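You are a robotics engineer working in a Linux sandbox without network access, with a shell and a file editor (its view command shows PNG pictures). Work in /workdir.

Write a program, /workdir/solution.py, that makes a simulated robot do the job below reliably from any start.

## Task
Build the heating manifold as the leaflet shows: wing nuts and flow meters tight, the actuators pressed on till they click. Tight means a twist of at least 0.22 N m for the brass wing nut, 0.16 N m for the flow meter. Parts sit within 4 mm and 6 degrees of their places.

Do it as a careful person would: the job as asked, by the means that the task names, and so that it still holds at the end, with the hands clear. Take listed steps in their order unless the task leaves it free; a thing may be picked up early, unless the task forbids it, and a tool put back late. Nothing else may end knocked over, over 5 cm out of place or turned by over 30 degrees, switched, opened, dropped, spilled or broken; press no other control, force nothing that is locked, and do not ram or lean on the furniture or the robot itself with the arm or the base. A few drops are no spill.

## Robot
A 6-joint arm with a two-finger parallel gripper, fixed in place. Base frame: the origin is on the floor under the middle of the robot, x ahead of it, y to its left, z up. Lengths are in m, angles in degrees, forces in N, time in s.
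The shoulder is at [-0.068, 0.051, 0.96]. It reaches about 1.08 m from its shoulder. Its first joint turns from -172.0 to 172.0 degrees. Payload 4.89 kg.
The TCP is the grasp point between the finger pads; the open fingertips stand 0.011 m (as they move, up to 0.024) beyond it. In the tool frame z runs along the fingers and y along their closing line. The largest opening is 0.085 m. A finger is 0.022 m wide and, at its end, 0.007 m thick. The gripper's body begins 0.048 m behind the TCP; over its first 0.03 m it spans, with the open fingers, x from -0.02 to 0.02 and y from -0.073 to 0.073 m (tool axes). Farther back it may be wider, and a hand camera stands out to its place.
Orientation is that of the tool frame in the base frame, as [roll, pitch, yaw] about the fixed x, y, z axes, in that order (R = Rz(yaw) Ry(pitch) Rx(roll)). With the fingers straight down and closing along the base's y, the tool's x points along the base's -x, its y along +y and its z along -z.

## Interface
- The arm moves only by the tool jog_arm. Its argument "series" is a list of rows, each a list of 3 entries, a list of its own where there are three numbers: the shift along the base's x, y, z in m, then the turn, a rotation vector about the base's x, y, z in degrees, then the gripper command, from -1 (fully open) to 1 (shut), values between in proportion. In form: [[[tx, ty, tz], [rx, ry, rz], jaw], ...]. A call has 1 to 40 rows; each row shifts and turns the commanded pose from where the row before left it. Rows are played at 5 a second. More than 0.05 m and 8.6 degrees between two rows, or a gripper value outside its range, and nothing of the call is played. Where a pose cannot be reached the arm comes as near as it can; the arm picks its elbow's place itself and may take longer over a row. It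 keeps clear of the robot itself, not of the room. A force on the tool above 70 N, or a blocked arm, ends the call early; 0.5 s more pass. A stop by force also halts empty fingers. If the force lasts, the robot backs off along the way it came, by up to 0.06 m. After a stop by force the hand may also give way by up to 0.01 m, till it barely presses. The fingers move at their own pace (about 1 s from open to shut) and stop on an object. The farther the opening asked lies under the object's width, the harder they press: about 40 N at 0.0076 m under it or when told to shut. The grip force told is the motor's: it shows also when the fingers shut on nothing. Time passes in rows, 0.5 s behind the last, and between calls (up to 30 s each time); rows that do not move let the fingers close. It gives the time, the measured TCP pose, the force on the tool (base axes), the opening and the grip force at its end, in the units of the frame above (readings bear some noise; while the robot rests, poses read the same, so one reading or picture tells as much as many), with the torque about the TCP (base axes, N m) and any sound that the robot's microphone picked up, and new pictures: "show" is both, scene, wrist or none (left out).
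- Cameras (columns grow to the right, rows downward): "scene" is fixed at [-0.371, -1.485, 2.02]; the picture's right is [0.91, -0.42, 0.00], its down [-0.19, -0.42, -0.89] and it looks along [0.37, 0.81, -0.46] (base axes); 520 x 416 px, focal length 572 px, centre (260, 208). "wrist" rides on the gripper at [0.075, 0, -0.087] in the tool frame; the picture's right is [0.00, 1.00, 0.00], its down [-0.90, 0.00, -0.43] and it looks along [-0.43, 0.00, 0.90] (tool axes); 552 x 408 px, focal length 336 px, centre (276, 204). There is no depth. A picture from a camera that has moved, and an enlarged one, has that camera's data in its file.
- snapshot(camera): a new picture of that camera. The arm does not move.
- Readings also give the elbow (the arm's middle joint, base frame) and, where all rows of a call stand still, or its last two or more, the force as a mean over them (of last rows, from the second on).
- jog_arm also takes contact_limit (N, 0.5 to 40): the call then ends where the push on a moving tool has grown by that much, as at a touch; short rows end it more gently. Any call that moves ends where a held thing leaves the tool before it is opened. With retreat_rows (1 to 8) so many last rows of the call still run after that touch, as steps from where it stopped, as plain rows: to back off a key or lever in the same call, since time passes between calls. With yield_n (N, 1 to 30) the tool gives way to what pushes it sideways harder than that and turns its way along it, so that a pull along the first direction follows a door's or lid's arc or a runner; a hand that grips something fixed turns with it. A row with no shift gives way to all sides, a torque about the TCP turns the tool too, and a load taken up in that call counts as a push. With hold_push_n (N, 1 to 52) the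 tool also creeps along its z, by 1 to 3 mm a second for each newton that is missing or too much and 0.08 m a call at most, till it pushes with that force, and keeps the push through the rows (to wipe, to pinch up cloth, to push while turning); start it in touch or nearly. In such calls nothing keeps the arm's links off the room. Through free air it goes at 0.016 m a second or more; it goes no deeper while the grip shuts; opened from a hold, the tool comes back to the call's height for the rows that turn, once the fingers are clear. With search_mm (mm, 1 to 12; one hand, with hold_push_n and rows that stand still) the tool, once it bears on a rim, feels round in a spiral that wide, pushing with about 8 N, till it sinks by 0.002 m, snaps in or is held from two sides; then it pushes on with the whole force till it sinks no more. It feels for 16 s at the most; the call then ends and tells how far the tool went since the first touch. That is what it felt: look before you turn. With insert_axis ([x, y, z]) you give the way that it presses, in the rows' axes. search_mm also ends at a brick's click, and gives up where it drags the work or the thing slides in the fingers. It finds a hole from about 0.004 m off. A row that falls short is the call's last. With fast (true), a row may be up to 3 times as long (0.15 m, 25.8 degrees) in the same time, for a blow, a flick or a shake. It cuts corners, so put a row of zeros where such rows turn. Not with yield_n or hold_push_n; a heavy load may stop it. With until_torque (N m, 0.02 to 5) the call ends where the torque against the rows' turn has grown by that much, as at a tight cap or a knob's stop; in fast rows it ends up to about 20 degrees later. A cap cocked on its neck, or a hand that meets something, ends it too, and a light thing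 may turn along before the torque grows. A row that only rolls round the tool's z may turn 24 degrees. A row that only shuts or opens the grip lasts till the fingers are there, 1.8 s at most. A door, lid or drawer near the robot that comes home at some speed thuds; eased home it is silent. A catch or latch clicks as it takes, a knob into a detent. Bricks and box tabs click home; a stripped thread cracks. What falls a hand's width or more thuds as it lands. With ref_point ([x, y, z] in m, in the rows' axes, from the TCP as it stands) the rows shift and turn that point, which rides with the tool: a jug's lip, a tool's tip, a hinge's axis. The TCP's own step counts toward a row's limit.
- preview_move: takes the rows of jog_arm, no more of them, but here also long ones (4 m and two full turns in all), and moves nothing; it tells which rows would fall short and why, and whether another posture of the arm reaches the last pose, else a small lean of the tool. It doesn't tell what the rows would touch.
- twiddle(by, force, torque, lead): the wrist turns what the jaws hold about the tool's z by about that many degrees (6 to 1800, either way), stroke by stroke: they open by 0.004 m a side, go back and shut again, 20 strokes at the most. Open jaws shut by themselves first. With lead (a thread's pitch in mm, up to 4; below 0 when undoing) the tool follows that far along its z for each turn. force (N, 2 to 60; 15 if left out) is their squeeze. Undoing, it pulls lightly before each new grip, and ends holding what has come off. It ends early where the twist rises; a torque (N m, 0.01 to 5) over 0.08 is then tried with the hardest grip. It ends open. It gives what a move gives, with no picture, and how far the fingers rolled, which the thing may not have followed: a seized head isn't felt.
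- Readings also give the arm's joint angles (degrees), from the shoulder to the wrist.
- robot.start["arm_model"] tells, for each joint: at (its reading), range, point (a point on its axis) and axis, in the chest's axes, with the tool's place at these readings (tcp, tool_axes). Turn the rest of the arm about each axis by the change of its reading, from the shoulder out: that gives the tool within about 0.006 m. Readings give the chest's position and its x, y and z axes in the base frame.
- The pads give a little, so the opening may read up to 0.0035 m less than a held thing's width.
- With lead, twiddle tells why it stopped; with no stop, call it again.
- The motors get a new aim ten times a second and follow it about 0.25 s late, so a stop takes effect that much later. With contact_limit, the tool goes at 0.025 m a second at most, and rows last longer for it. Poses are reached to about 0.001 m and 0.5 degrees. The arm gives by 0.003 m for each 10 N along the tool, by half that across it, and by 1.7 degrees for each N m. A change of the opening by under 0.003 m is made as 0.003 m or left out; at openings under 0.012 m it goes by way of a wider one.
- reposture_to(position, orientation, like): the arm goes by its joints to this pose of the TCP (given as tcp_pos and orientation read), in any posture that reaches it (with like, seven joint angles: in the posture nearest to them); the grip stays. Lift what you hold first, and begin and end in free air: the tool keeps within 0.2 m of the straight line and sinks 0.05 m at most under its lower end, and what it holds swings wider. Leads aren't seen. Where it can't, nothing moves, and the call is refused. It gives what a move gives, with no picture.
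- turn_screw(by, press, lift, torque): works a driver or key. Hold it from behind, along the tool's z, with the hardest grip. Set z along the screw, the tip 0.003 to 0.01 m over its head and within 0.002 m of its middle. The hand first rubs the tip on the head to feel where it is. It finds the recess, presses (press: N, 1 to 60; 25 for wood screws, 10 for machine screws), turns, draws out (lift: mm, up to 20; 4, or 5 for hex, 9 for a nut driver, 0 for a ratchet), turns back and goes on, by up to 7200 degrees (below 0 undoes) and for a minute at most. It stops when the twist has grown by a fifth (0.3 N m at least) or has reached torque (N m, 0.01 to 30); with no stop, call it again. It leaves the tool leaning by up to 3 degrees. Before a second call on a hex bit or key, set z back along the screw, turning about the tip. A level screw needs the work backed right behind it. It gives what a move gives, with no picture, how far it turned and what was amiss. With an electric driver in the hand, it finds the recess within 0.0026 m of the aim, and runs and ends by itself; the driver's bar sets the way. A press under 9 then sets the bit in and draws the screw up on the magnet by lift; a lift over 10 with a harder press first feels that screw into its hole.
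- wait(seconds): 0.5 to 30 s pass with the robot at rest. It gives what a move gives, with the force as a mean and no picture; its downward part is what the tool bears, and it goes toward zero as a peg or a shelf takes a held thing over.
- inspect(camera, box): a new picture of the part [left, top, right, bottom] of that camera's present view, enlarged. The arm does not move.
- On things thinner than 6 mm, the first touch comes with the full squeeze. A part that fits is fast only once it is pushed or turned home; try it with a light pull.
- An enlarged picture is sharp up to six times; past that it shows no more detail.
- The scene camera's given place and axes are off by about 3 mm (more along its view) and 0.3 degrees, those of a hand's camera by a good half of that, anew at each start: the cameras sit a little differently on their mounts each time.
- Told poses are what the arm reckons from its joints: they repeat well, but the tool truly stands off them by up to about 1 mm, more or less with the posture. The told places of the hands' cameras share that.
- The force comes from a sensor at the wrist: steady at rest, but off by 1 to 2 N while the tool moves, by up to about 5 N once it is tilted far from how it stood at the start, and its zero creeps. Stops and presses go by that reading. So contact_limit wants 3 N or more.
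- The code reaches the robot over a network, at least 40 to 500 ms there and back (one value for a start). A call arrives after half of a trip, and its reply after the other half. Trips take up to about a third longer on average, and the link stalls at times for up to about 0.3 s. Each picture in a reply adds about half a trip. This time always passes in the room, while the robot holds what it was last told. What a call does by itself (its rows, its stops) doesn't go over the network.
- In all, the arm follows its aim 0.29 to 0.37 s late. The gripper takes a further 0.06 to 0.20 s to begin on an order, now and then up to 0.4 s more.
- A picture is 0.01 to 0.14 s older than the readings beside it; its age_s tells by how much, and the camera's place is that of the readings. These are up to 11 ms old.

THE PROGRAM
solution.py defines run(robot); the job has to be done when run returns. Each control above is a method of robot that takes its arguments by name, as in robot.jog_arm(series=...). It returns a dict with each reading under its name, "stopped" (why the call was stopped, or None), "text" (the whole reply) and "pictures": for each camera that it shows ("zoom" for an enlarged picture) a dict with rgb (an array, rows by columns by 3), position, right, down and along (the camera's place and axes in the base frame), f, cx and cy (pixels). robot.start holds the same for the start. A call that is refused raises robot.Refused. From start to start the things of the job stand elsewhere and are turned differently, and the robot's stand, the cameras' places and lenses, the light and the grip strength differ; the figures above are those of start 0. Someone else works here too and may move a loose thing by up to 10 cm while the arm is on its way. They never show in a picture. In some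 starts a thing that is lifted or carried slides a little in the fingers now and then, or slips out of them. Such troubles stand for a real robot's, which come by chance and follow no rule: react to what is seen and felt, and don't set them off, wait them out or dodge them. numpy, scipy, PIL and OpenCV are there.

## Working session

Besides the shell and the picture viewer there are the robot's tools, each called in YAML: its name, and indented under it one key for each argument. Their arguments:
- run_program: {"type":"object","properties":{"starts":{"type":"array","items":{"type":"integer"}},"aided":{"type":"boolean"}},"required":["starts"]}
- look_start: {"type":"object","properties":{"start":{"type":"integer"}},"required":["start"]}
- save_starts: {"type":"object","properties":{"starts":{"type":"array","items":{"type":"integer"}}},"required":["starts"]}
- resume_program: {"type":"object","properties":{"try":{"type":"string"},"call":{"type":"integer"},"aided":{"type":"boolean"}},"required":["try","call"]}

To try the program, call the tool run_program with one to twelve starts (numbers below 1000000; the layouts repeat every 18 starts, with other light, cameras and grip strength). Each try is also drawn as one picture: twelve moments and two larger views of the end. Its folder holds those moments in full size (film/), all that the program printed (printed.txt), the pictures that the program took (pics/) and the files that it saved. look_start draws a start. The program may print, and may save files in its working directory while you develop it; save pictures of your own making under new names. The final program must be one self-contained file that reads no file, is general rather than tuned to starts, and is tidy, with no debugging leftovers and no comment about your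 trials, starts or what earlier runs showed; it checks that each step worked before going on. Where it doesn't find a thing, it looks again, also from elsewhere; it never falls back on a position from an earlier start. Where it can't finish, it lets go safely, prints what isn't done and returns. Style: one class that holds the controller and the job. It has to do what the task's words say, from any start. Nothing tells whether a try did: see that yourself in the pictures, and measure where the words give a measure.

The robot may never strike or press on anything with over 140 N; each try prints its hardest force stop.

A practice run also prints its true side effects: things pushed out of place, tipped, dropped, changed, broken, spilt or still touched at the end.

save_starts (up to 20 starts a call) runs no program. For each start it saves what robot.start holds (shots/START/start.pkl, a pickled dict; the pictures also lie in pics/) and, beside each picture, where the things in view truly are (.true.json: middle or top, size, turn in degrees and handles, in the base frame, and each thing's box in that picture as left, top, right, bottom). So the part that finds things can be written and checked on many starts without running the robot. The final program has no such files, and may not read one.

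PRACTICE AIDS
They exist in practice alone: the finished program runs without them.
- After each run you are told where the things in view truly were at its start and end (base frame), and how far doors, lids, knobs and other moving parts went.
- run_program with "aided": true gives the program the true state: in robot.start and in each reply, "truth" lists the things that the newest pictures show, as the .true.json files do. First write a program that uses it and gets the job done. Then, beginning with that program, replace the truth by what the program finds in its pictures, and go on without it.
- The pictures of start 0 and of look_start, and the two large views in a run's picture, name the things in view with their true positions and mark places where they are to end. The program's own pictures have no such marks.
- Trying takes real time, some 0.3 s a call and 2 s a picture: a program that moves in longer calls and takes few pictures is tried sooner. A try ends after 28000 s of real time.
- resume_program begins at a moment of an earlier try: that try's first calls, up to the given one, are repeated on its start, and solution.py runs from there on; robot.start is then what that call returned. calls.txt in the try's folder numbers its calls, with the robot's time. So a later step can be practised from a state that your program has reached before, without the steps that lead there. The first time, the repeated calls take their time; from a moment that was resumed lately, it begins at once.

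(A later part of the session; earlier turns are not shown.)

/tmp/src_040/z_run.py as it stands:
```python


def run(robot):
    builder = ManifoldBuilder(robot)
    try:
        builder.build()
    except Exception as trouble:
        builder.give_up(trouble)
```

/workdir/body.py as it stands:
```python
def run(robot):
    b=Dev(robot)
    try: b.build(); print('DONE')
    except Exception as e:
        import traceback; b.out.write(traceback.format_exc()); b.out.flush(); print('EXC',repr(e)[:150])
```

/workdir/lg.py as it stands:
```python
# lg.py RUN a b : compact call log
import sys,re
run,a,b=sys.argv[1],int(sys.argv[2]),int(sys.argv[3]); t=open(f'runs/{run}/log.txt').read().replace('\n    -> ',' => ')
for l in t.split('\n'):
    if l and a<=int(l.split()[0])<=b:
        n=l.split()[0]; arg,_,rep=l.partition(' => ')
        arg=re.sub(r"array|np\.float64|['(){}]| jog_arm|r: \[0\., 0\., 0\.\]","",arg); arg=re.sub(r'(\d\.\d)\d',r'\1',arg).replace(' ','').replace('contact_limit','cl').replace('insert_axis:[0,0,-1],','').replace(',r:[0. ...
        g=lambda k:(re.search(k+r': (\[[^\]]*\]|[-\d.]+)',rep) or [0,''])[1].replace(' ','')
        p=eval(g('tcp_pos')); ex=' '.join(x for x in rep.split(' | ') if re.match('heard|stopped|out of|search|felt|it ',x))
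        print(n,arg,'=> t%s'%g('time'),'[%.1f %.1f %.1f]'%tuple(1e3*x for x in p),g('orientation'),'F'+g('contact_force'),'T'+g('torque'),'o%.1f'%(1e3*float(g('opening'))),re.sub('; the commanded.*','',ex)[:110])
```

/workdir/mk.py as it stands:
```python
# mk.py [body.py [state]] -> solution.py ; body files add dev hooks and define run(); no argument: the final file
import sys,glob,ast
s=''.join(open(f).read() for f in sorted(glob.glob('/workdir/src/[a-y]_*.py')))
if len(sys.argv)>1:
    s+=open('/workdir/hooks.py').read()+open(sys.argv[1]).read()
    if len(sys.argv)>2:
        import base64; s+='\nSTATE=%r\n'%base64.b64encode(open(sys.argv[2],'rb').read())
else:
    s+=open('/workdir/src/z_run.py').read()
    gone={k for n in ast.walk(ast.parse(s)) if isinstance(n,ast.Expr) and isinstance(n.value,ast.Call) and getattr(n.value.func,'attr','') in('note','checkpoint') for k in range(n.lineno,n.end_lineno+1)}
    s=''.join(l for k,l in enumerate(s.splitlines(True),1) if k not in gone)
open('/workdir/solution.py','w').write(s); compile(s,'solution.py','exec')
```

run_program:
  starts: [100,101,102,103,104,105]

```text
start 100: the program ran to its end; ended at 1446 s after 578 calls; force stops 0; side effects: none; picture: runs/040_start100/film.png
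truly, at the start (base frame, m): manifold frame middle [0.505, 0.506, 0.785], turned -45.0 degrees; flow bar middle [0.353, 0.363, 0.78], turned -45.0 degrees; return bar middle [0.408, 0.418, 0.78], turned -45.0 degrees; bar clamp middle [0.682, 0.295, 0.75], turned 153.0 degrees; bar clamp middle [0.624, 0.065, 0.75], turned 57.0 degrees; lock ring middle [0.109, 0.783, 0.747], turned -32.0 degrees; lock ring middle [0.548, 0.812, 0.747], turned -101.0 degrees; lock ring middle [0.278, 0.636, 0.747], turned -167.0 degrees; lock ring middle [0.133, 0.644, 0.747], turned -116.0 degrees; brass wing nut middle [0.515, 0.185, 0.748], turned 155.0 degrees; brass wing nut middle [0.602, 0.191, 0.748], turned -107.0 degrees; flow meter middle [0.168, 0.549, 0.752], turned -161.0 degrees; valve actuator middle [0.891, 0.233, 0.761], turned 121.0 degrees; flow meter middle [0.504, 0.698, 0.752], turned -86.0 degrees; valve actuator middle [0.769, 0.221, 0.761], turned -52.0 degrees; flow meter middle [0.388, 0.901, 0.752], turned -61.0 degrees
truly, at the end (base frame, m): manifold frame middle [0.505, 0.506, 0.785], turned -45.0 degrees; flow bar middle [0.526, 0.55, 0.794], turned -45.0 degrees; return bar middle [0.461, 0.487, 0.794], turned -45.0 degrees; bar clamp middle [0.41, 0.602, 0.809], turned -45.0 degrees; bar clamp middle [0.602, 0.411, 0.809], turned -45.0 degrees; lock ring middle [0.52, 0.556, 0.843], turned -88.0 degrees; lock ring middle [0.59, 0.484, 0.843], turned -73.0 degrees; lock ring middle [0.484, 0.591, 0.843], turned 151.0 degrees; lock ring middle [0.555, 0.521, 0.843], turned -167.0 degrees; brass wing nut middle [0.601, 0.41, 0.83], turned 19.0 degrees; brass wing nut middle [0.41, 0.601, 0.83], turned 19.0 degrees; flow meter middle [0.485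, 0.591, 0.843], turned 108.0 degrees; valve actuator middle [0.456, 0.492, 0.838], turned -60.0 degrees; flow meter middle [0.556, 0.52, 0.843], turned -145.0 degrees; valve actuator middle [0.42, 0.528, 0.838], turned 75.0 degrees; flow meter middle [0.52, 0.556, 0.843], turned -119.0 degrees

start 101: the program ran to its end; ended at 1412 s after 559 calls; force stops 0; side effects: none; picture: runs/040_start101/film.png
truly, at the start (base frame, m): manifold frame middle [0.472, 0.575, 0.785], turned -47.0 degrees; flow bar middle [0.28, 0.466, 0.78], turned -45.0 degrees; return bar middle [0.335, 0.521, 0.78], turned -45.0 degrees; bar clamp middle [0.507, 0.294, 0.75], turned -40.0 degrees; bar clamp middle [0.536, 0.204, 0.75], turned 127.0 degrees; lock ring middle [0.138, 0.637, 0.747], turned -126.0 degrees; lock ring middle [0.335, 0.853, 0.747], turned -167.0 degrees; lock ring middle [0.05, 0.791, 0.747], turned -84.0 degrees; lock ring middle [0.249, 0.905, 0.747], turned 23.0 degrees; brass wing nut middle [0.669, 0.196, 0.748], turned -74.0 degrees; brass wing nut middle [0.627, 0.092, 0.748], turned -117.0 degrees; flow meter middle [0.311, 0.712, 0.752], turned -78.0 degrees; valve actuator middle [0.804, 0.442, 0.761], turned 19.0 degrees; flow meter middle [0.036, 0.696, 0.751], turned -71.0 degrees; valve actuator middle [0.723, 0.473, 0.761], turned 63.0 degrees; flow meter middle [0.058, 0.873, 0.752], turned -159.0 degrees
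truly, at the end (base frame, m): manifold frame middle [0.472, 0.575, 0.785], turned -47.0 degrees; flow bar middle [0.495, 0.618, 0.794], turned -47.0 degrees; return bar middle [0.428, 0.557, 0.794], turned -47.0 degrees; bar clamp middle [0.565, 0.476, 0.809], turned 133.0 degrees; bar clamp middle [0.381, 0.675, 0.809], turned -48.0 degrees; lock ring middle [0.524, 0.587, 0.843], turned -170.0 degrees; lock ring middle [0.455, 0.66, 0.843], turned 156.0 degrees; lock ring middle [0.489, 0.624, 0.843], turned -136.0 degrees; lock ring middle [0.558, 0.551, 0.843], turned -24.0 degrees; brass wing nut middle [0.564, 0.476, 0.83], turned -45.0 degrees; brass wing nut middle [0.38, 0.674, 0.83], turned 49.0 degrees; flow meter middle [0.557, 0.551, 0.843], turned -76.0 degrees; valve actuator middle [0.49, 0.49, 0.838], turned -71.0 degrees; flow meter middle [0.455, 0.66, 0.843], turned 151.0 degrees; valve actuator middle [0.456, 0.526, 0.838], turned -62.0 degrees; flow meter middle [0.489, 0.624, 0.843], turned -77.0 degrees

start 102: the program ran to its end; ended at 1491 s after 665 calls; force stops 0; side effects: none; picture: runs/040_start102/film.png
truly, at the start (base frame, m): manifold frame middle [0.632, 0.431, 0.785], turned -44.0 degrees; flow bar middle [0.473, 0.254, 0.78], turned -36.0 degrees; return bar middle [0.518, 0.318, 0.78], turned -36.0 degrees; bar clamp middle [0.653, 0.118, 0.75], turned 134.0 degrees; bar clamp middle [0.718, 0.093, 0.75], turned -47.0 degrees; lock ring middle [0.406, 0.779, 0.747], turned -75.0 degrees; lock ring middle [0.215, 0.624, 0.747], turned 39.0 degrees; lock ring middle [0.239, 0.702, 0.747], turned -58.0 degrees; lock ring middle [0.502, 0.729, 0.747], turned 156.0 degrees; brass wing nut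 middle [0.702, 0.0, 0.748], turned -121.0 degrees; brass wing nut middle [0.777, 0.238, 0.748], turned 58.0 degrees; flow meter middle [0.278, 0.597, 0.752], turned 128.0 degrees; valve actuator middle [0.894, 0.105, 0.761], turned 98.0 degrees; flow meter middle [0.317, 0.472, 0.752], turned -47.0 degrees; valve actuator middle [1.035, 0.199, 0.761], turned -103.0 degrees; flow meter middle [0.24, 0.539, 0.752], turned 34.0 degrees
truly, at the end (base frame, m): manifold frame middle [0.632, 0.432, 0.785], turned -44.0 degrees; flow bar middle [0.651, 0.476, 0.794], turned -44.0 degrees; return bar middle [0.587, 0.412, 0.794], turned -44.0 degrees; bar clamp middle [0.535, 0.526, 0.809], turned -44.0 degrees; bar clamp middle [0.729, 0.339, 0.809], turned 136.0 degrees; lock ring middle [0.645, 0.481, 0.843], turned -111.0 degrees; lock ring middle [0.681, 0.447, 0.843], turned 1.0 degrees; lock ring middle [0.716, 0.412, 0.843], turned -112.0 degrees; lock ring middle [0.609, 0.517, 0.843], turned 129.0 degrees; brass wing nut middle [0.534, 0.525, 0.83], turned -36.0 degrees; brass wing nut middle [0.729, 0.338, 0.83], turned 152.0 degrees; flow meter middle [0.717, 0.412, 0.843], turned -81.0 degrees; valve actuator middle [0.546, 0.452, 0.838], turned 75.0 degrees; flow meter middle [0.681, 0.447, 0.843], turned -134.0 degrees; valve actuator middle [0.618, 0.383, 0.838], turned -122.0 degrees; flow meter middle [0.609, 0.516, 0.843], turned 103.0 degrees

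start 103: the program ran to its end; ended at 1367 s after 591 calls; force stops 0; side effects: none; picture: runs/040_start103/film.png
truly, at the start (base frame, m): manifold frame middle [0.456, 0.564, 0.785], turned 137.0 degrees; flow bar middle [0.323, 0.373, 0.78], turned -42.0 degrees; return bar middle [0.375, 0.431, 0.78], turned -42.0 degrees; bar clamp middle [0.639, 0.294, 0.75], turned -139.0 degrees; bar clamp middle [0.608, 0.206, 0.75], turned 34.0 degrees; lock ring middle [-0.008, 0.791, 0.747], turned -54.0 degrees; lock ring middle [0.085, 0.672, 0.747], turned 100.0 degrees; lock ring middle [0.349, 0.912, 0.747], turned -7.0 degrees; lock ring middle [0.161, 0.688, 0.747], turned -114.0 degrees; brass wing nut middle [0.705, 0.117, 0.748], turned 90.0 degrees; flow meter middle [0.418, 0.87, 0.752], turned -1.0 degrees; valve actuator middle [0.756, 0.368, 0.761], turned -147.0 degrees; flow meter middle [0.295, 0.836, 0.752], turned -56.0 degrees; valve actuator middle [0.752, 0.223, 0.761], turned -92.0 degrees; flow meter middle [0.352, 0.797, 0.752], turned 148.0 degrees; valve actuator middle [0.815, 0.457, 0.761], turned -71.0 degrees
truly, at the end (base frame, m): manifold frame middle [0.456, 0.564, 0.785], turned 137.0 degrees; flow bar middle [0.439, 0.52, 0.794], turned 137.0 degrees; return bar middle [0.499, 0.585, 0.794], turned 137.0 degrees; bar clamp middle [0.556, 0.473, 0.809], turned -43.0 degrees; bar clamp middle [0.357, 0.656, 0.809], turned -42.0 degrees; lock ring middle [0.409, 0.547, 0.843], turned 90.0 degrees; lock ring middle [0.482, 0.48, 0.843], turned -127.0 degrees; lock ring middle [0.371, 0.581, 0.843], turned -119.0 degrees; lock ring middle [0.445, 0.514, 0.843], turned 25.0 degrees; brass wing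 nut middle [0.556, 0.473, 0.83], turned 107.0 degrees; brass wing nut middle [0.357, 0.655, 0.83], turned 135.0 degrees; flow meter middle [0.372, 0.582, 0.843], turned 119.0 degrees; valve actuator middle [0.542, 0.546, 0.838], turned -103.0 degrees; flow meter middle [0.408, 0.548, 0.843], turned -146.0 degrees; valve actuator middle [0.505, 0.58, 0.838], turned 122.0 degrees; flow meter middle [0.445, 0.514, 0.843], turned 36.0 degrees

start 104: the program ran to its end; ended at 1471 s after 647 calls; force stops 0; side effects: none; picture: runs/040_start104/film.png
truly, at the start (base frame, m): manifold frame middle [0.612, 0.476, 0.785], turned 135.0 degrees; flow bar middle [0.443, 0.343, 0.78], turned -48.0 degrees; return bar middle [0.5, 0.396, 0.78], turned -48.0 degrees; bar clamp middle [0.715, 0.204, 0.75], turned 48.0 degrees; bar clamp middle [0.693, 0.083, 0.75], turned -147.0 degrees; lock ring middle [0.37, 0.659, 0.747], turned -77.0 degrees; lock ring middle [0.201, 0.575, 0.747], turned -140.0 degrees; lock ring middle [0.439, 0.62, 0.747], turned -177.0 degrees; lock ring middle [0.487, 0.843, 0.747], turned -107.0 degrees; brass wing nut middle [0.798, 0.216, 0.748], turned -139.0 degrees; brass wing nut middle [0.908, 0.216, 0.748], turned -81.0 degrees; valve actuator middle [0.875, 0.386, 0.761], turned 132.0 degrees; flow meter middle [0.525, 0.737, 0.752], turned 45.0 degrees; valve actuator middle [0.811, 0.114, 0.761], turned 65.0 degrees; flow meter middle [0.442, 0.903, 0.752], turned -47.0 degrees; valve actuator middle [0.858, 0.275, 0.761], turned 67.0 degrees
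truly, at the end (base frame, m): manifold frame middle [0.611, 0.475, 0.785], turned 135.0 degrees; flow bar middle [0.591, 0.432, 0.794], turned 135.0 degrees; return bar middle [0.654, 0.496, 0.794], turned 135.0 degrees; bar clamp middle [0.515, 0.571, 0.809], turned -45.0 degrees; bar clamp middle [0.707, 0.381, 0.809], turned -45.0 degrees; lock ring middle [0.632, 0.392, 0.843], turned 55.0 degrees; lock ring middle [0.596, 0.426, 0.843], turned 0.0 degrees; lock ring middle [0.56, 0.462, 0.843], turned 2.0 degrees; lock ring middle [0.525, 0.496, 0.843], turned 27.0 degrees; brass wing nut middle [0.707, 0.381, 0.83], turned 104.0 degrees; brass wing nut middle [0.515, 0.57, 0.83], turned 167.0 degrees; flow meter middle [0.525, 0.496, 0.843], turned -179.0 degrees; valve actuator middle [0.588, 0.561, 0.838], turned 136.0 degrees; flow meter middle [0.561, 0.461, 0.843], turned -116.0 degrees; valve actuator middle [0.695, 0.455, 0.838], turned 106.0 degrees; flow meter middle [0.632, 0.391, 0.843], turned -127.0 degrees

start 105: the program ran to its end; ended at 2791 s after 1060 calls; force stops 0; side effects: none; picture: runs/040_start105/film.png
truly, at the start (base frame, m): manifold frame middle [0.47, 0.612, 0.785], turned -45.0 degrees; flow bar middle [0.301, 0.457, 0.78], turned -44.0 degrees; return bar middle [0.356, 0.513, 0.78], turned -44.0 degrees; bar clamp middle [0.652, 0.612, 0.75], turned -139.0 degrees; bar clamp middle [0.522, 0.303, 0.75], turned -57.0 degrees; lock ring middle [0.087, 0.768, 0.747], turned 153.0 degrees; lock ring middle [0.116, 0.823, 0.747], turned 124.0 degrees; lock ring middle [0.152, 0.756, 0.747], turned -56.0 degrees; lock ring middle [0.398, 0.932, 0.747], turned 52.0 degrees; brass wing nut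 middle [0.807, 0.495, 0.748], turned 65.0 degrees; brass wing nut middle [0.905, 0.507, 0.748], turned 93.0 degrees; flow meter middle [0.196, 0.703, 0.752], turned 15.0 degrees; valve actuator middle [0.682, 0.468, 0.761], turned -6.0 degrees; flow meter middle [0.324, 0.893, 0.752], turned -153.0 degrees; valve actuator middle [0.662, 0.295, 0.761], turned -149.0 degrees; flow meter middle [0.43, 0.828, 0.752], turned -77.0 degrees
truly, at the end (base frame, m): manifold frame middle [0.47, 0.612, 0.785], turned -45.0 degrees; flow bar middle [0.49, 0.655, 0.794], turned -45.0 degrees; return bar middle [0.426, 0.592, 0.794], turned -45.0 degrees; bar clamp middle [0.565, 0.517, 0.809], turned 135.0 degrees; bar clamp middle [0.373, 0.707, 0.809], turned 134.0 degrees; lock ring middle [0.45, 0.696, 0.843], turned 108.0 degrees; lock ring middle [0.52, 0.625, 0.843], turned 72.0 degrees; lock ring middle [0.485, 0.661, 0.843], turned -116.0 degrees; lock ring middle [0.556, 0.59, 0.843], turned 92.0 degrees; brass wing nut middle [0.375, 0.707, 0.83], turned 151.0 degrees; brass wing nut middle [0.565, 0.516, 0.83], turned -176.0 degrees; flow meter middle [0.52, 0.625, 0.843], turned -133.0 degrees; valve actuator middle [0.455, 0.562, 0.838], turned -61.0 degrees; flow meter middle [0.449, 0.696, 0.843], turned -94.0 degrees; valve actuator middle [0.42, 0.598, 0.838], turned -61.0 degrees; flow meter middle [0.555, 0.589, 0.843], turned -120.0 degrees
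```

```bash
cd /workdir && ls runs/040_start105 runs/040_start105/film | head -30; wc -c runs/040_*/printed.txt; python3 -c "
from PIL import Image; print(Image.open('runs/040_start105/film.png').size)"; head -c 600 runs/040_start105/calls.txt; ls runs/040_start105/pics | tail -4
```

```text
runs/040_start105:
calls.txt
film
film.png
pics
printed.txt
solution.py

runs/040_start105/film:
00_0s.png
01_59s.png
02_146s.png
03_239s.png
04_381s.png
05_593s.png
06_900s.png
07_1152s.png
08_1421s.png
09_1758s.png
10_2276s.png
11_2791s.png
0 runs/040_start100/printed.txt
0 runs/040_start101/printed.txt
0 runs/040_start102/printed.txt
0 runs/040_start103/printed.txt
0 runs/040_start104/printed.txt
0 runs/040_start105/printed.txt
0 total
(1280, 1000)
1 3.2 s jog_arm
2 4.2 s jog_arm
3 7.2 s jog_arm
4 8.2 s jog_arm
5 10.5 s jog_arm
6 11.6 s jog_arm
7 14.1 s jog_arm
8 15.1 s jog_arm
9 17.4 s jog_arm
10 18.6 s jog_arm
11 20.8 s jog_arm
12 21.9 s jog_arm
13 24.3 s jog_arm
14 25.4 s jog_arm
15 27.6 s jog_arm
16 28.7 s jog_arm
17 31.1 s jog_arm
18 32.2 s jog_arm
19 34.5 s jog_arm
20 35.5 s jog_arm
21 38.0 s jog_arm
22 39.0 s jog_arm
23 45.7 s jog_arm
24 46.8 s jog_arm
25 50.5 s jog_arm
26 51.5 s jog_arm
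27 54.1 s jog_arm
28 55.1 s jog_arm
29 58.9 s jog_arm
30 60.0 s jog_arm
31 81.7 s jog_arm
32 82.7 s jog_arm
33 86.0 s jog_arm
34 87.7 s jog_arm
3995_wrist.json
995_wrist.png
999_wrist.json
999_wrist.png
```

View /workdir/runs/040_start105/film.png

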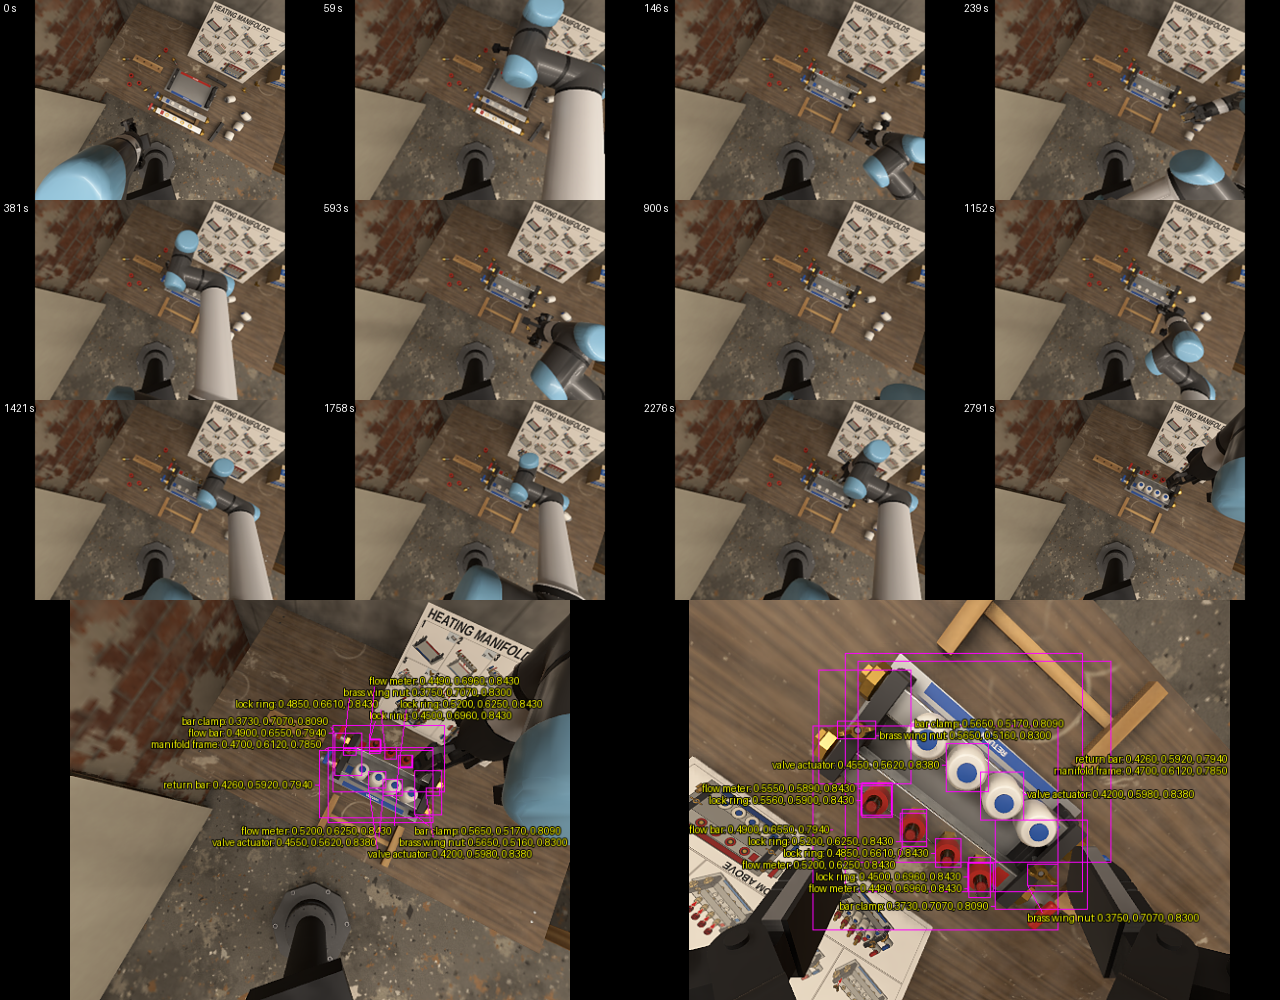

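```bash
cd /workdir && python3 mk.py body.py
df -h /workdir | tail -1
```

```text
/dev/vda        252G   11G   72G  13% /
```

run_program:
  starts: [105,106,107,108,109,110,111,112]
  aided: true

```text
start 105: the program ran to its end; ended at 1568 s after 635 calls; force stops 0; side effects: none; picture: runs/041_start105/film.png
truly, at the start (base frame, m): manifold frame middle [0.47, 0.612, 0.785], turned -45.0 degrees; flow bar middle [0.301, 0.457, 0.78], turned -44.0 degrees; return bar middle [0.356, 0.513, 0.78], turned -44.0 degrees; bar clamp middle [0.652, 0.612, 0.75], turned -139.0 degrees; bar clamp middle [0.522, 0.303, 0.75], turned -57.0 degrees; lock ring middle [0.087, 0.768, 0.747], turned 153.0 degrees; lock ring middle [0.116, 0.823, 0.747], turned 124.0 degrees; lock ring middle [0.152, 0.756, 0.747], turned -56.0 degrees; lock ring middle [0.398, 0.932, 0.747], turned 52.0 degrees; brass wing nut middle [0.807, 0.495, 0.748], turned 65.0 degrees; brass wing nut middle [0.905, 0.507, 0.748], turned 93.0 degrees; flow meter middle [0.196, 0.703, 0.752], turned 15.0 degrees; valve actuator middle [0.682, 0.468, 0.761], turned -6.0 degrees; flow meter middle [0.324, 0.893, 0.752], turned -153.0 degrees; valve actuator middle [0.662, 0.295, 0.761], turned -149.0 degrees; flow meter middle [0.43, 0.828, 0.752], turned -77.0 degrees
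truly, at the end (base frame, m): manifold frame middle [0.47, 0.611, 0.785], turned -45.0 degrees; flow bar middle [0.49, 0.655, 0.794], turned -45.0 degrees; return bar middle [0.426, 0.592, 0.794], turned -45.0 degrees; bar clamp middle [0.565, 0.516, 0.809], turned 135.0 degrees; bar clamp middle [0.375, 0.708, 0.809], turned 135.0 degrees; lock ring middle [0.449, 0.696, 0.843], turned 108.0 degrees; lock ring middle [0.519, 0.625, 0.843], turned 68.0 degrees; lock ring middle [0.484, 0.66, 0.843], turned -109.0 degrees; lock ring middle [0.555, 0.589, 0.843], turned 102.0 degrees; brass wing nut middle [0.375, 0.707, 0.83], turned -119.0 degrees; brass wing nut middle [0.565, 0.515, 0.83], turned -74.0 degrees; flow meter middle [0.52, 0.625, 0.843], turned -145.0 degrees; valve actuator middle [0.385, 0.634, 0.838], turned 119.0 degrees; flow meter middle [0.449, 0.696, 0.843], turned -101.0 degrees; valve actuator middle [0.455, 0.562, 0.838], turned -61.0 degrees; flow meter middle [0.555, 0.589, 0.843], turned -80.0 degrees
DONE

start 106: the program ran to its end; ended at 216 s after 104 calls; force stops 0; side effects: mf flow is still touched; picture: runs/041_start106/film.png
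truly, at the start (base frame, m): manifold frame middle [0.447, 0.571, 0.785], turned -44.0 degrees; flow bar middle [0.313, 0.388, 0.78], turned -45.0 degrees; return bar middle [0.368, 0.443, 0.78], turned -45.0 degrees; bar clamp middle [0.686, 0.387, 0.75], turned 136.0 degrees; bar clamp middle [0.746, 0.24, 0.75], turned 71.0 degrees; lock ring middle [0.039, 0.919, 0.747], turned 65.0 degrees; lock ring middle [0.335, 0.893, 0.747], turned -124.0 degrees; lock ring middle [0.367, 0.971, 0.747], turned -175.0 degrees; lock ring middle [0.072, 0.826, 0.747], turned 167.0 degrees; flow meter middle [0.383, 0.825, 0.752], turned 112.0 degrees; valve actuator middle [0.614, 0.278, 0.761], turned 20.0 degrees; flow meter middle [0.28, 0.832, 0.752], turned 116.0 degrees; valve actuator middle [0.576, 0.177, 0.761], turned -5.0 degrees; flow meter middle [0.153, 0.682, 0.752], turned -179.0 degrees; valve actuator middle [0.768, 0.497, 0.761], turned 102.0 degrees; flow meter middle [0.145, 0.575, 0.752], turned -38.0 degrees
truly, at the end (base frame, m): manifold frame middle [0.447, 0.572, 0.785], turned -44.0 degrees; flow bar middle [0.469, 0.614, 1.037], turned -44.0 degrees; return bar middle [0.368, 0.443, 0.78], turned -45.0 degrees; bar clamp middle [0.686, 0.387, 0.75], turned 136.0 degrees; bar clamp middle [0.746, 0.24, 0.75], turned 71.0 degrees; lock ring middle [0.039, 0.919, 0.747], turned 65.0 degrees; lock ring middle [0.335, 0.893, 0.747], turned -124.0 degrees; lock ring middle [0.367, 0.971, 0.747], turned -175.0 degrees; lock ring middle [0.072, 0.826, 0.747], turned 167.0 degrees; flow meter middle [0.383, 0.825, 0.752], turned 112.0 degrees; valve actuator middle [0.614, 0.278, 0.761], turned 20.0 degrees; flow meter middle [0.227, 0.715,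 0.752], turned 1.0 degrees; valve actuator middle [0.576, 0.177, 0.761], turned -5.0 degrees; flow meter middle [0.153, 0.682, 0.752], turned -179.0 degrees; valve actuator middle [0.768, 0.497, 0.761], turned 102.0 degrees; flow meter middle [0.145, 0.575, 0.752], turned -38.0 degrees
EXC OutOfReach('there is no clear way')

start 107: the program ran to its end; ended at 1686 s after 674 calls; force stops 0; side effects: none; picture: runs/041_start107/film.png
truly, at the start (base frame, m): manifold frame middle [0.435, 0.576, 0.785], turned -45.0 degrees; flow bar middle [0.282, 0.434, 0.78], turned -45.0 degrees; return bar middle [0.337, 0.489, 0.78], turned -45.0 degrees; bar clamp middle [0.445, 0.209, 0.75], turned 36.0 degrees; bar clamp middle [0.594, 0.259, 0.75], turned -44.0 degrees; brass wing nut middle [0.711, 0.366, 0.748], turned 151.0 degrees; brass wing nut middle [0.495, 0.31, 0.748], turned 142.0 degrees; valve actuator middle [0.644, 0.412, 0.761], turned 113.0 degrees; valve actuator middle [0.662, 0.536, 0.761], turned -28.0 degrees; valve actuator middle [0.633, 0.184, 0.761], turned -12.0 degrees; valve actuator middle [0.782, 0.444, 0.761], turned 17.0 degrees
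truly, at the end (base frame, m): manifold frame middle [0.435, 0.576, 0.785], turned -45.0 degrees; flow bar middle [0.454, 0.621, 0.794], turned -45.0 degrees; return bar middle [0.39, 0.558, 0.794], turned -45.0 degrees; bar clamp middle [0.34, 0.672, 0.809], turned -45.0 degrees; bar clamp middle [0.53, 0.482, 0.809], turned 135.0 degrees; lock ring middle [0.449, 0.626, 0.843], turned -113.0 degrees; lock ring middle [0.413, 0.662, 0.843], turned -89.0 degrees; lock ring middle [0.485, 0.591, 0.843], turned -158.0 degrees; lock ring middle [0.519, 0.555, 0.843], turned 67.0 degrees; brass wing nut middle [0.339, 0.672, 0.83], turned 14.0 degrees; brass wing nut middle [0.53, 0.481, 0.83], turned 68.0 degrees; flow meter middle [0.52, 0.556, 0.843], turned -88.0 degrees; valve actuator middle [0.42, 0.528, 0.838], turned -102.0 degrees; flow meter middle [0.484, 0.591, 0.843], turned -117.0 degrees; valve actuator middle [0.384, 0.563, 0.838], turned -61.0 degrees; flow meter middle [0.449, 0.626, 0.843], turned -127.0 degrees
DONE

start 108: the program ran to its end; ended at 1750 s after 732 calls; force stops 0; side effects: none; picture: runs/041_start108/film.png
truly, at the start (base frame, m): manifold frame middle [0.552, 0.66, 0.785], turned -51.0 degrees; flow bar middle [0.401, 0.459, 0.78], turned -46.0 degrees; return bar middle [0.457, 0.514, 0.78], turned -46.0 degrees; bar clamp middle [0.593, 0.342, 0.75], turned 133.0 degrees; bar clamp middle [0.644, 0.246, 0.75], turned -145.0 degrees; lock ring middle [0.166, 0.901, 0.747], turned 111.0 degrees; lock ring middle [0.424, 0.863, 0.747], turned 125.0 degrees; lock ring middle [0.215, 0.605, 0.747], turned 64.0 degrees; lock ring middle [0.256, 0.643, 0.747], turned -46.0 degrees; brass wing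 nut middle [0.724, 0.121, 0.748], turned 83.0 degrees; brass wing nut middle [0.712, 0.296, 0.748], turned 146.0 degrees; flow meter middle [0.284, 0.737, 0.752], turned -113.0 degrees; valve actuator middle [0.703, 0.443, 0.761], turned -110.0 degrees; flow meter middle [0.188, 0.711, 0.752], turned 168.0 degrees; valve actuator middle [0.77, 0.334, 0.761], turned 71.0 degrees; flow meter middle [0.492, 0.947, 0.752], turned 60.0 degrees
truly, at the end (base frame, m): manifold frame middle [0.55, 0.66, 0.785], turned -51.0 degrees; flow bar middle [0.575, 0.702, 0.794], turned -51.0 degrees; return bar middle [0.504, 0.646, 0.794], turned -51.0 degrees; bar clamp middle [0.635, 0.556, 0.809], turned -51.0 degrees; bar clamp middle [0.465, 0.766, 0.809], turned 129.0 degrees; lock ring middle [0.538, 0.747, 0.843], turned 59.0 degrees; lock ring middle [0.632, 0.63, 0.843], turned 75.0 degrees; lock ring middle [0.569, 0.708, 0.843], turned 28.0 degrees; lock ring middle [0.6, 0.669, 0.843], turned -141.0 degrees; brass wing nut middle [0.465, 0.765, 0.83], turned 22.0 degrees; brass wing nut middle [0.635, 0.555, 0.83], turned -82.0 degrees; flow meter middle [0.569, 0.708, 0.843], turned -45.0 degrees; valve actuator middle [0.467, 0.692, 0.838], turned 128.0 degrees; flow meter middle [0.538, 0.747, 0.843], turned 128.0 degrees; valve actuator middle [0.53, 0.614, 0.838], turned -67.0 degrees; flow meter middle [0.632, 0.63, 0.843], turned -81.0 degrees
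DONE

start 109: the program ran to its end; ended at 1706 s after 690 calls; force stops 0; side effects: none; picture: runs/041_start109/film.png
truly, at the start (base frame, m): manifold frame middle [0.589, 0.505, 0.785], turned -44.0 degrees; flow bar middle [0.427, 0.361, 0.78], turned -45.0 degrees; return bar middle [0.482, 0.416, 0.78], turned -45.0 degrees; bar clamp middle [0.981, 0.418, 0.75], turned 48.0 degrees; bar clamp middle [0.596, 0.132, 0.75], turned -135.0 degrees; lock ring middle [0.499, 0.75, 0.747], turned -92.0 degrees; lock ring middle [0.319, 0.632, 0.747], turned 65.0 degrees; lock ring middle [0.242, 0.627, 0.747], turned 178.0 degrees; brass wing nut middle [0.703, 0.156, 0.748], turned 64.0 degrees; brass wing nut middle [0.769, 0.508, 0.748], turned -23.0 degrees; flow meter middle [0.426, 0.787, 0.752], turned -83.0 degrees; valve actuator middle [0.629, 0.206, 0.761], turned -117.0 degrees; flow meter middle [0.277, 0.545, 0.752], turned 1.0 degrees; valve actuator middle [0.743, 0.327, 0.761], turned 44.0 degrees; flow meter middle [0.183, 0.68, 0.752], turned 49.0 degrees; valve actuator middle [0.888, 0.251, 0.761], turned -50.0 degrees
truly, at the end (base frame, m): manifold frame middle [0.59, 0.505, 0.785], turned -44.0 degrees; flow bar middle [0.608, 0.551, 0.794], turned -44.0 degrees; return bar middle [0.546, 0.486, 0.794], turned -44.0 degrees; bar clamp middle [0.686, 0.412, 0.809], turned -45.0 degrees; bar clamp middle [0.493, 0.6, 0.809], turned 136.0 degrees; lock ring middle [0.674, 0.487, 0.843], turned -156.0 degrees; lock ring middle [0.567, 0.592, 0.843], turned -123.0 degrees; lock ring middle [0.638, 0.521, 0.843], turned 27.0 degrees; lock ring middle [0.602, 0.557, 0.843], turned 138.0 degrees; brass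 wing nut middle [0.493, 0.599, 0.83], turned 2.0 degrees; brass wing nut middle [0.686, 0.411, 0.83], turned -28.0 degrees; flow meter middle [0.638, 0.521, 0.843], turned -168.0 degrees; valve actuator middle [0.54, 0.492, 0.838], turned -60.0 degrees; flow meter middle [0.602, 0.556, 0.843], turned -119.0 degrees; valve actuator middle [0.576, 0.457, 0.838], turned -61.0 degrees; flow meter middle [0.567, 0.591, 0.843], turned 168.0 degrees
DONE

start 110: the program ran to its end; ended at 1429 s after 618 calls; force stops 0; side effects: none; picture: runs/041_start110/film.png
truly, at the start (base frame, m): manifold frame middle [0.565, 0.611, 0.785], turned -45.0 degrees; flow bar middle [0.386, 0.478, 0.78], turned -48.0 degrees; return bar middle [0.443, 0.53, 0.78], turned -48.0 degrees; bar clamp middle [0.908, 0.532, 0.75], turned 19.0 degrees; bar clamp middle [0.703, 0.301, 0.75], turned -46.0 degrees; lock ring middle [0.128, 0.723, 0.747], turned 84.0 degrees; lock ring middle [0.11, 0.792, 0.747], turned -76.0 degrees; lock ring middle [0.627, 0.733, 0.747], turned -112.0 degrees; lock ring middle [0.193, 0.765, 0.747], turned -122.0 degrees; brass wing nut middle [0.608, 0.29, 0.748], turned -62.0 degrees; brass wing nut middle [0.537, 0.304, 0.748], turned 2.0 degrees; flow meter middle [0.255, 0.715, 0.752], turned -177.0 degrees; valve actuator middle [0.791, 0.254, 0.761], turned 35.0 degrees; flow meter middle [0.515, 0.843, 0.752], turned -30.0 degrees; valve actuator middle [0.685, 0.191, 0.761], turned -56.0 degrees; flow meter middle [0.169, 0.906, 0.752], turned 31.0 degrees
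truly, at the end (base frame, m): manifold frame middle [0.564, 0.611, 0.785], turned -45.0 degrees; flow bar middle [0.585, 0.655, 0.794], turned -45.0 degrees; return bar middle [0.521, 0.591, 0.794], turned -45.0 degrees; bar clamp middle [0.659, 0.516, 0.809], turned -46.0 degrees; bar clamp middle [0.469, 0.708, 0.809], turned 134.0 degrees; lock ring middle [0.58, 0.66, 0.843], turned 45.0 degrees; lock ring middle [0.615, 0.626, 0.843], turned -112.0 degrees; lock ring middle [0.649, 0.59, 0.843], turned -148.0 degrees; lock ring middle [0.544, 0.695, 0.843], turned -175.0 degrees; brass wing nut middle [0.469, 0.707, 0.83], turned 61.0 degrees; brass wing nut middle [0.659, 0.515, 0.83], turned 17.0 degrees; flow meter middle [0.544, 0.696, 0.843], turned -119.0 degrees; valve actuator middle [0.585, 0.525, 0.838], turned -31.0 degrees; flow meter middle [0.65, 0.589, 0.843], turned 5.0 degrees; valve actuator middle [0.55, 0.561, 0.838], turned -61.0 degrees; flow meter middle [0.615, 0.625, 0.843], turned -109.0 degrees
DONE

start 111: the program ran to its end; ended at 1506 s after 632 calls; force stops 0; side effects: none; picture: runs/041_start111/film.png
truly, at the start (base frame, m): manifold frame middle [0.47, 0.612, 0.785], turned -45.0 degrees; flow bar middle [0.311, 0.473, 0.78], turned -46.0 degrees; return bar middle [0.367, 0.527, 0.78], turned -46.0 degrees; bar clamp middle [0.628, 0.364, 0.75], turned -133.0 degrees; bar clamp middle [0.548, 0.289, 0.75], turned 143.0 degrees; lock ring middle [0.485, 0.798, 0.747], turned 129.0 degrees; lock ring middle [0.266, 0.74, 0.747], turned 101.0 degrees; brass wing nut middle [0.659, 0.493, 0.748], turned -159.0 degrees; brass wing nut middle [0.641, 0.232, 0.748], turned 160.0 degrees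; flow meter middle [0.066, 0.713, 0.752], turned 127.0 degrees; valve actuator middle [0.739, 0.458, 0.761], turned -94.0 degrees; valve actuator middle [0.821, 0.49, 0.761], turned 42.0 degrees; flow meter middle [0.194, 0.784, 0.752], turned -118.0 degrees; valve actuator middle [0.639, 0.636, 0.761], turned 38.0 degrees; valve actuator middle [0.774, 0.291, 0.761], turned 170.0 degrees; timber rest middle [0.351, 0.488, 0.75], turned -46.0 degrees
truly, at the end (base frame, m): manifold frame middle [0.47, 0.612, 0.785], turned -45.0 degrees; flow bar middle [0.49, 0.655, 0.794], turned -45.0 degrees; return bar middle [0.426, 0.593, 0.794], turned -45.0 degrees; bar clamp middle [0.375, 0.708, 0.809], turned 135.0 degrees; bar clamp middle [0.564, 0.516, 0.809], turned -45.0 degrees; lock ring middle [0.554, 0.59, 0.843], turned 52.0 degrees; lock ring middle [0.519, 0.625, 0.843], turned -90.0 degrees; lock ring middle [0.484, 0.662, 0.843], turned 89.0 degrees; lock ring middle [0.45, 0.697, 0.843], turned 64.0 degrees; brass wing nut middle [0.565, 0.516, 0.83], turned -80.0 degrees; brass wing nut middle [0.375, 0.707, 0.83], turned -48.0 degrees; flow meter middle [0.52, 0.626, 0.843], turned -11.0 degrees; valve actuator middle [0.42, 0.599, 0.838], turned -61.0 degrees; flow meter middle [0.449, 0.697, 0.843], turned -104.0 degrees; valve actuator middle [0.455, 0.563, 0.838], turned 142.0 degrees; flow meter middle [0.484, 0.661, 0.843], turned -117.0 degrees
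DONE

start 112: the program ran to its end; ended at 2060 s after 725 calls; force stops 0; side effects: none; picture: runs/041_start112/film.png
truly, at the start (base frame, m): manifold frame middle [0.541, 0.541, 0.785], turned -45.0 degrees; flow bar middle [0.35, 0.412, 0.78], turned -45.0 degrees; return bar middle [0.405, 0.468, 0.78], turned -45.0 degrees; bar clamp middle [0.58, 0.282, 0.75], turned -30.0 degrees; bar clamp middle [0.709, 0.095, 0.75], turned -154.0 degrees; lock ring middle [0.246, 0.959, 0.747], turned -171.0 degrees; lock ring middle [0.433, 0.771, 0.747], turned 118.0 degrees; lock ring middle [0.572, 0.694, 0.747], turned 56.0 degrees; lock ring middle [0.416, 0.695, 0.747], turned -15.0 degrees; brass wing nut middle [0.755, 0.452, 0.748], turned 166.0 degrees; brass wing nut middle [0.645, 0.181, 0.748], turned 128.0 degrees; flow meter middle [0.201, 0.76, 0.752], turned -78.0 degrees; valve actuator middle [0.838, 0.517, 0.761], turned 43.0 degrees; flow meter middle [0.239, 0.678, 0.752], turned 23.0 degrees; valve actuator middle [0.805, 0.398, 0.761], turned 128.0 degrees; flow meter middle [0.128, 0.638, 0.751], turned 167.0 degrees
truly, at the end (base frame, m): manifold frame middle [0.541, 0.541, 0.785], turned -45.0 degrees; flow bar middle [0.562, 0.584, 0.794], turned -45.0 degrees; return bar middle [0.497, 0.521, 0.794], turned -45.0 degrees; bar clamp middle [0.637, 0.447, 0.809], turned 135.0 degrees; bar clamp middle [0.445, 0.638, 0.809], turned 134.0 degrees; lock ring middle [0.627, 0.519, 0.843], turned -158.0 degrees; lock ring middle [0.521, 0.626, 0.843], turned 145.0 degrees; lock ring middle [0.556, 0.589, 0.843], turned 16.0 degrees; lock ring middle [0.592, 0.554, 0.843], turned -48.0 degrees; brass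 wing nut middle [0.636, 0.446, 0.83], turned -26.0 degrees; brass wing nut middle [0.445, 0.637, 0.83], turned 17.0 degrees; flow meter middle [0.591, 0.554, 0.843], turned -121.0 degrees; valve actuator middle [0.562, 0.456, 0.838], turned -52.0 degrees; flow meter middle [0.556, 0.59, 0.843], turned -117.0 degrees; valve actuator middle [0.456, 0.562, 0.838], turned 103.0 degrees; flow meter middle [0.521, 0.625, 0.843], turned 136.0 degrees
DONE
```

```bash
cd /workdir && export OMP_NUM_THREADS=1 OPENBLAS_NUM_THREADS=1 && grep -v "truth-est" runs/041_start106/notes.txt | sed 's/stock [a-z ]* [0-9.]* [0-9.]* | //g' | grep -v "found" | cut -c1-150 | sed -n '1,45p' | grep -v "^  *[~^]"; python3 lg.py 041_start106 44 54 | cut -c1-210
```

```text
34 t75 aside meter 8 10.41
36 t88 hover meter 0.49 1.00 0.95802915 [ 0.3 -0.9  0. ] 1.53
38 t92 taken meter 0.54 [-0.2  0.1  0. ]
42 t103 inhand meter 0.57 [ 0.1 -0.  -0. ]
45 t107 put meter -0.09
47 t110 plan flow bar 0 flow bar final 0 0.00
51 t120 taken flow bar 0.39 [-1.7 -0.4 -0. ]
54 t128 TROUBLE the arm stopped in row 19: the held thing left the tool; the commanded pose is now the measured one
57 t133 base 0.46 [-0.3  0.2  0. ] -0.14
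61 t140 plan flow bar 0 flow bar final 0 0.00
66 t148 TROUBLE the fingers met something by the flow bar
69 t154 base 0.45 [-0.  -0.1  0. ] -0.05
73 t161 plan flow bar 0 flow bar final 0 4.00
77 t169 taken flow bar 0.07 [-0.4  0.1  0. ]
81 t175 inhand flow bar 0.09 [-0.1 -0.1 -0. ]
81 t175 base 0.65 [ 0.6  0.7 -0. ] -0.05
-0.4,0.1:-6.7 84 t182 AGAIN flow bar
87 t186 inhand flow bar 0.10 [-0.1 -0.  -0. ]
87 t186 base 0.65 [-0.1  0.2 -0. ] 0.01
0.1,-0.1:-6.6 91 t195 AGAIN flow bar
94 t199 inhand flow bar 0.09 [-0.1  0.1  0. ]
94 t199 base 0.65 [-0.2 -0.2 -0. ] 0.05
0.4,0.4:-7.2 98 t208 AGAIN flow bar
99 t209 TROUBLE the flow bar did not go into its seat
101 t212 TROUBLE there is no clear way
102 t213 TROUBLE there is no clear way
103 t214 TROUBLE there is no clear way
104 t216 TROUBLE there is no clear way
Traceback (most recent call last):
  File "solution.py", line 2337, in run
    try: b.build(); print('DONE')
  File "solution.py", line 2264, in build
    self.persist([name], functools.partial(self.install, name, index))
  File "solution.py", line 2241, in persist
    self.free_hand()
  File "solution.py", line 2220, in free_hand
    self.put_down(min(stops, key=lambda at: round(
  File "solution.py", line 1981, in put_down
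    self.hover(goal, 25 * MM + sag)
44 cl:6,n1,d:[0.2,0.3,0.5],r:[-0.0,-0.0,-0.0],jaw:1.0 => t106.2 [222.2 711.2 773.5] [172.1,0.4,-162.5] F[-0.8,0.4,0.1] T[-0.08,-0.1,0.0] o64.0 
45 cl:4,n4,d:[0.2,0.4,-11.4],r:[-0.0,0.3,0.3],jaw:1.0 => t107.7 [223.0 712.0 767.9] [171.9,0.0,-162.1] F[-0.5,0.3,1.8] T[-0.05,-0.09,0.02] o64.0 stopped in row 4: the force on the tool changed by as much as was
46 n1,d:[0.,0.,0.],jaw:-0.7 => t109.0 [223.0 711.9 767.8] [171.9,0.0,-162.1] F[-0.3,0.0,0.8] T[-0.03,-0.04,0.02] o74.7 
47 n3,d:[2.6,-8.0,59.4],jaw:-0.7 => t110.3 [225.6 703.3 827.5] [172.1,-0.1,-162.1] F[-0.5,0.0,0.2] T[-0.02,-0.06,0.0] o74.7 
48 n18,d:[91.9,-319.0,21.5],r:[-6.0,-10.4,117.0],jaw:-0.1 => t115.3 [317.1 384.7 848.5] [180.0,0.1,-44.7] F[-0.8,0.2,0.5] T[-0.04,-0.12,0.02] o46.7 
49 show:wrist,n1,d:[0.,0.,0.],jaw:-0.1 => t116.2 [317.1 384.8 848.4] [179.9,0.1,-44.8] F[-1.0,0.0,0.5] T[0.0,-0.15,0.02] o46.7 
50 cl:6,n2,d:[0.4,-0.5,-59.4],r:[0.,-0.1,0.1],jaw:-0.1 => t119.4 [317.4 384.2 789.2] [-179.8,-0.3,-44.3] F[0.1,1.0,0.3] T[-0.14,0.01,0.03] o46.7 
51 show:wrist,n1,d:[0.,0.,0.],jaw:1.0 => t120.7 [317.1 384.0 789.2] [-179.8,-0.3,-44.3] F[0.3,0.7,0.2] T[-0.15,0.0,0.12] o36.0 
52 cl:15,n1,d:[0.,0.,4.],jaw:1.0 => t121.8 [316.7 383.7 790.9] [-179.9,-0.3,-44.3] F[-1.2,-1.0,-5.6] T[0.13,-0.19,0.02] o36.0 
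53 cl:15,n2,d:[-0.0,-0.0,31.],jaw:1.0 => t123.7 [317.7 384.0 824.3] [-179.9,-0.3,-44.3] F[-0.9,0.3,-6.6] T[-0.06,-0.14,0.01] o36.0 
54 n19,d:[152.5,227.2,76.8],r:[-0.0,0.0,0.0],jaw:1.0 => t128.1 [470.2 610.4 900.8] [-179.9,-0.1,-44.3] F[-1.6,0.2,0.5] T[-0.05,-0.24,0.02] o2.0 heard: thud stopped in row 19: the held thing left the tool
```

```bash
cd /workdir && for s in 105 107 108 109 110 111 112; do echo -n "$s: "; grep -hE "TROUBLE|ROUGH|DRAG|AGAIN|felt" runs/041_start$s/notes.txt | sed -E 's/.* ([0-9]+) t[0-9]+ /\1 /; s/^([0-9]+) t[0-9]+ /\1 /; s/TROUBLE //' | cut -c1-50 | tr '\n' '|'; echo; done
```

```text
105: 198 the arm stopped in row 13: the held thing left|531 the actuator has left the hand|
107: 94 the fingers missed the nut|232 the arm stopped in row 12: the held thing left|344 the meter has left the hand|406 the arm stopped in row 13: the held thing left|433 plan meter 3 meter ROUGH 1 0.00|640 the arm stopped in row 7: the held thing left |
108: 366 the arm stopped in row 7: the held thing left |534 the arm stopped in row 10: the held thing left|
109: 558 the ring has left the hand|657 the actuator has left the hand|
110: 37 the arm stopped in row 13: the held thing left |487 the arm stopped in row 14: the held thing left|
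111: 232 the arm stopped in row 8: the held thing left |245 the meter has left the hand|565 the arm stopped in row 17: the held thing left|
112: 178 the fingers missed the nut|217 plan nut 1 nut ROUGH 1 1.74|240 the fingers missed the nut|591 the actuator stands on something|632 the actuator has left the hand|
```

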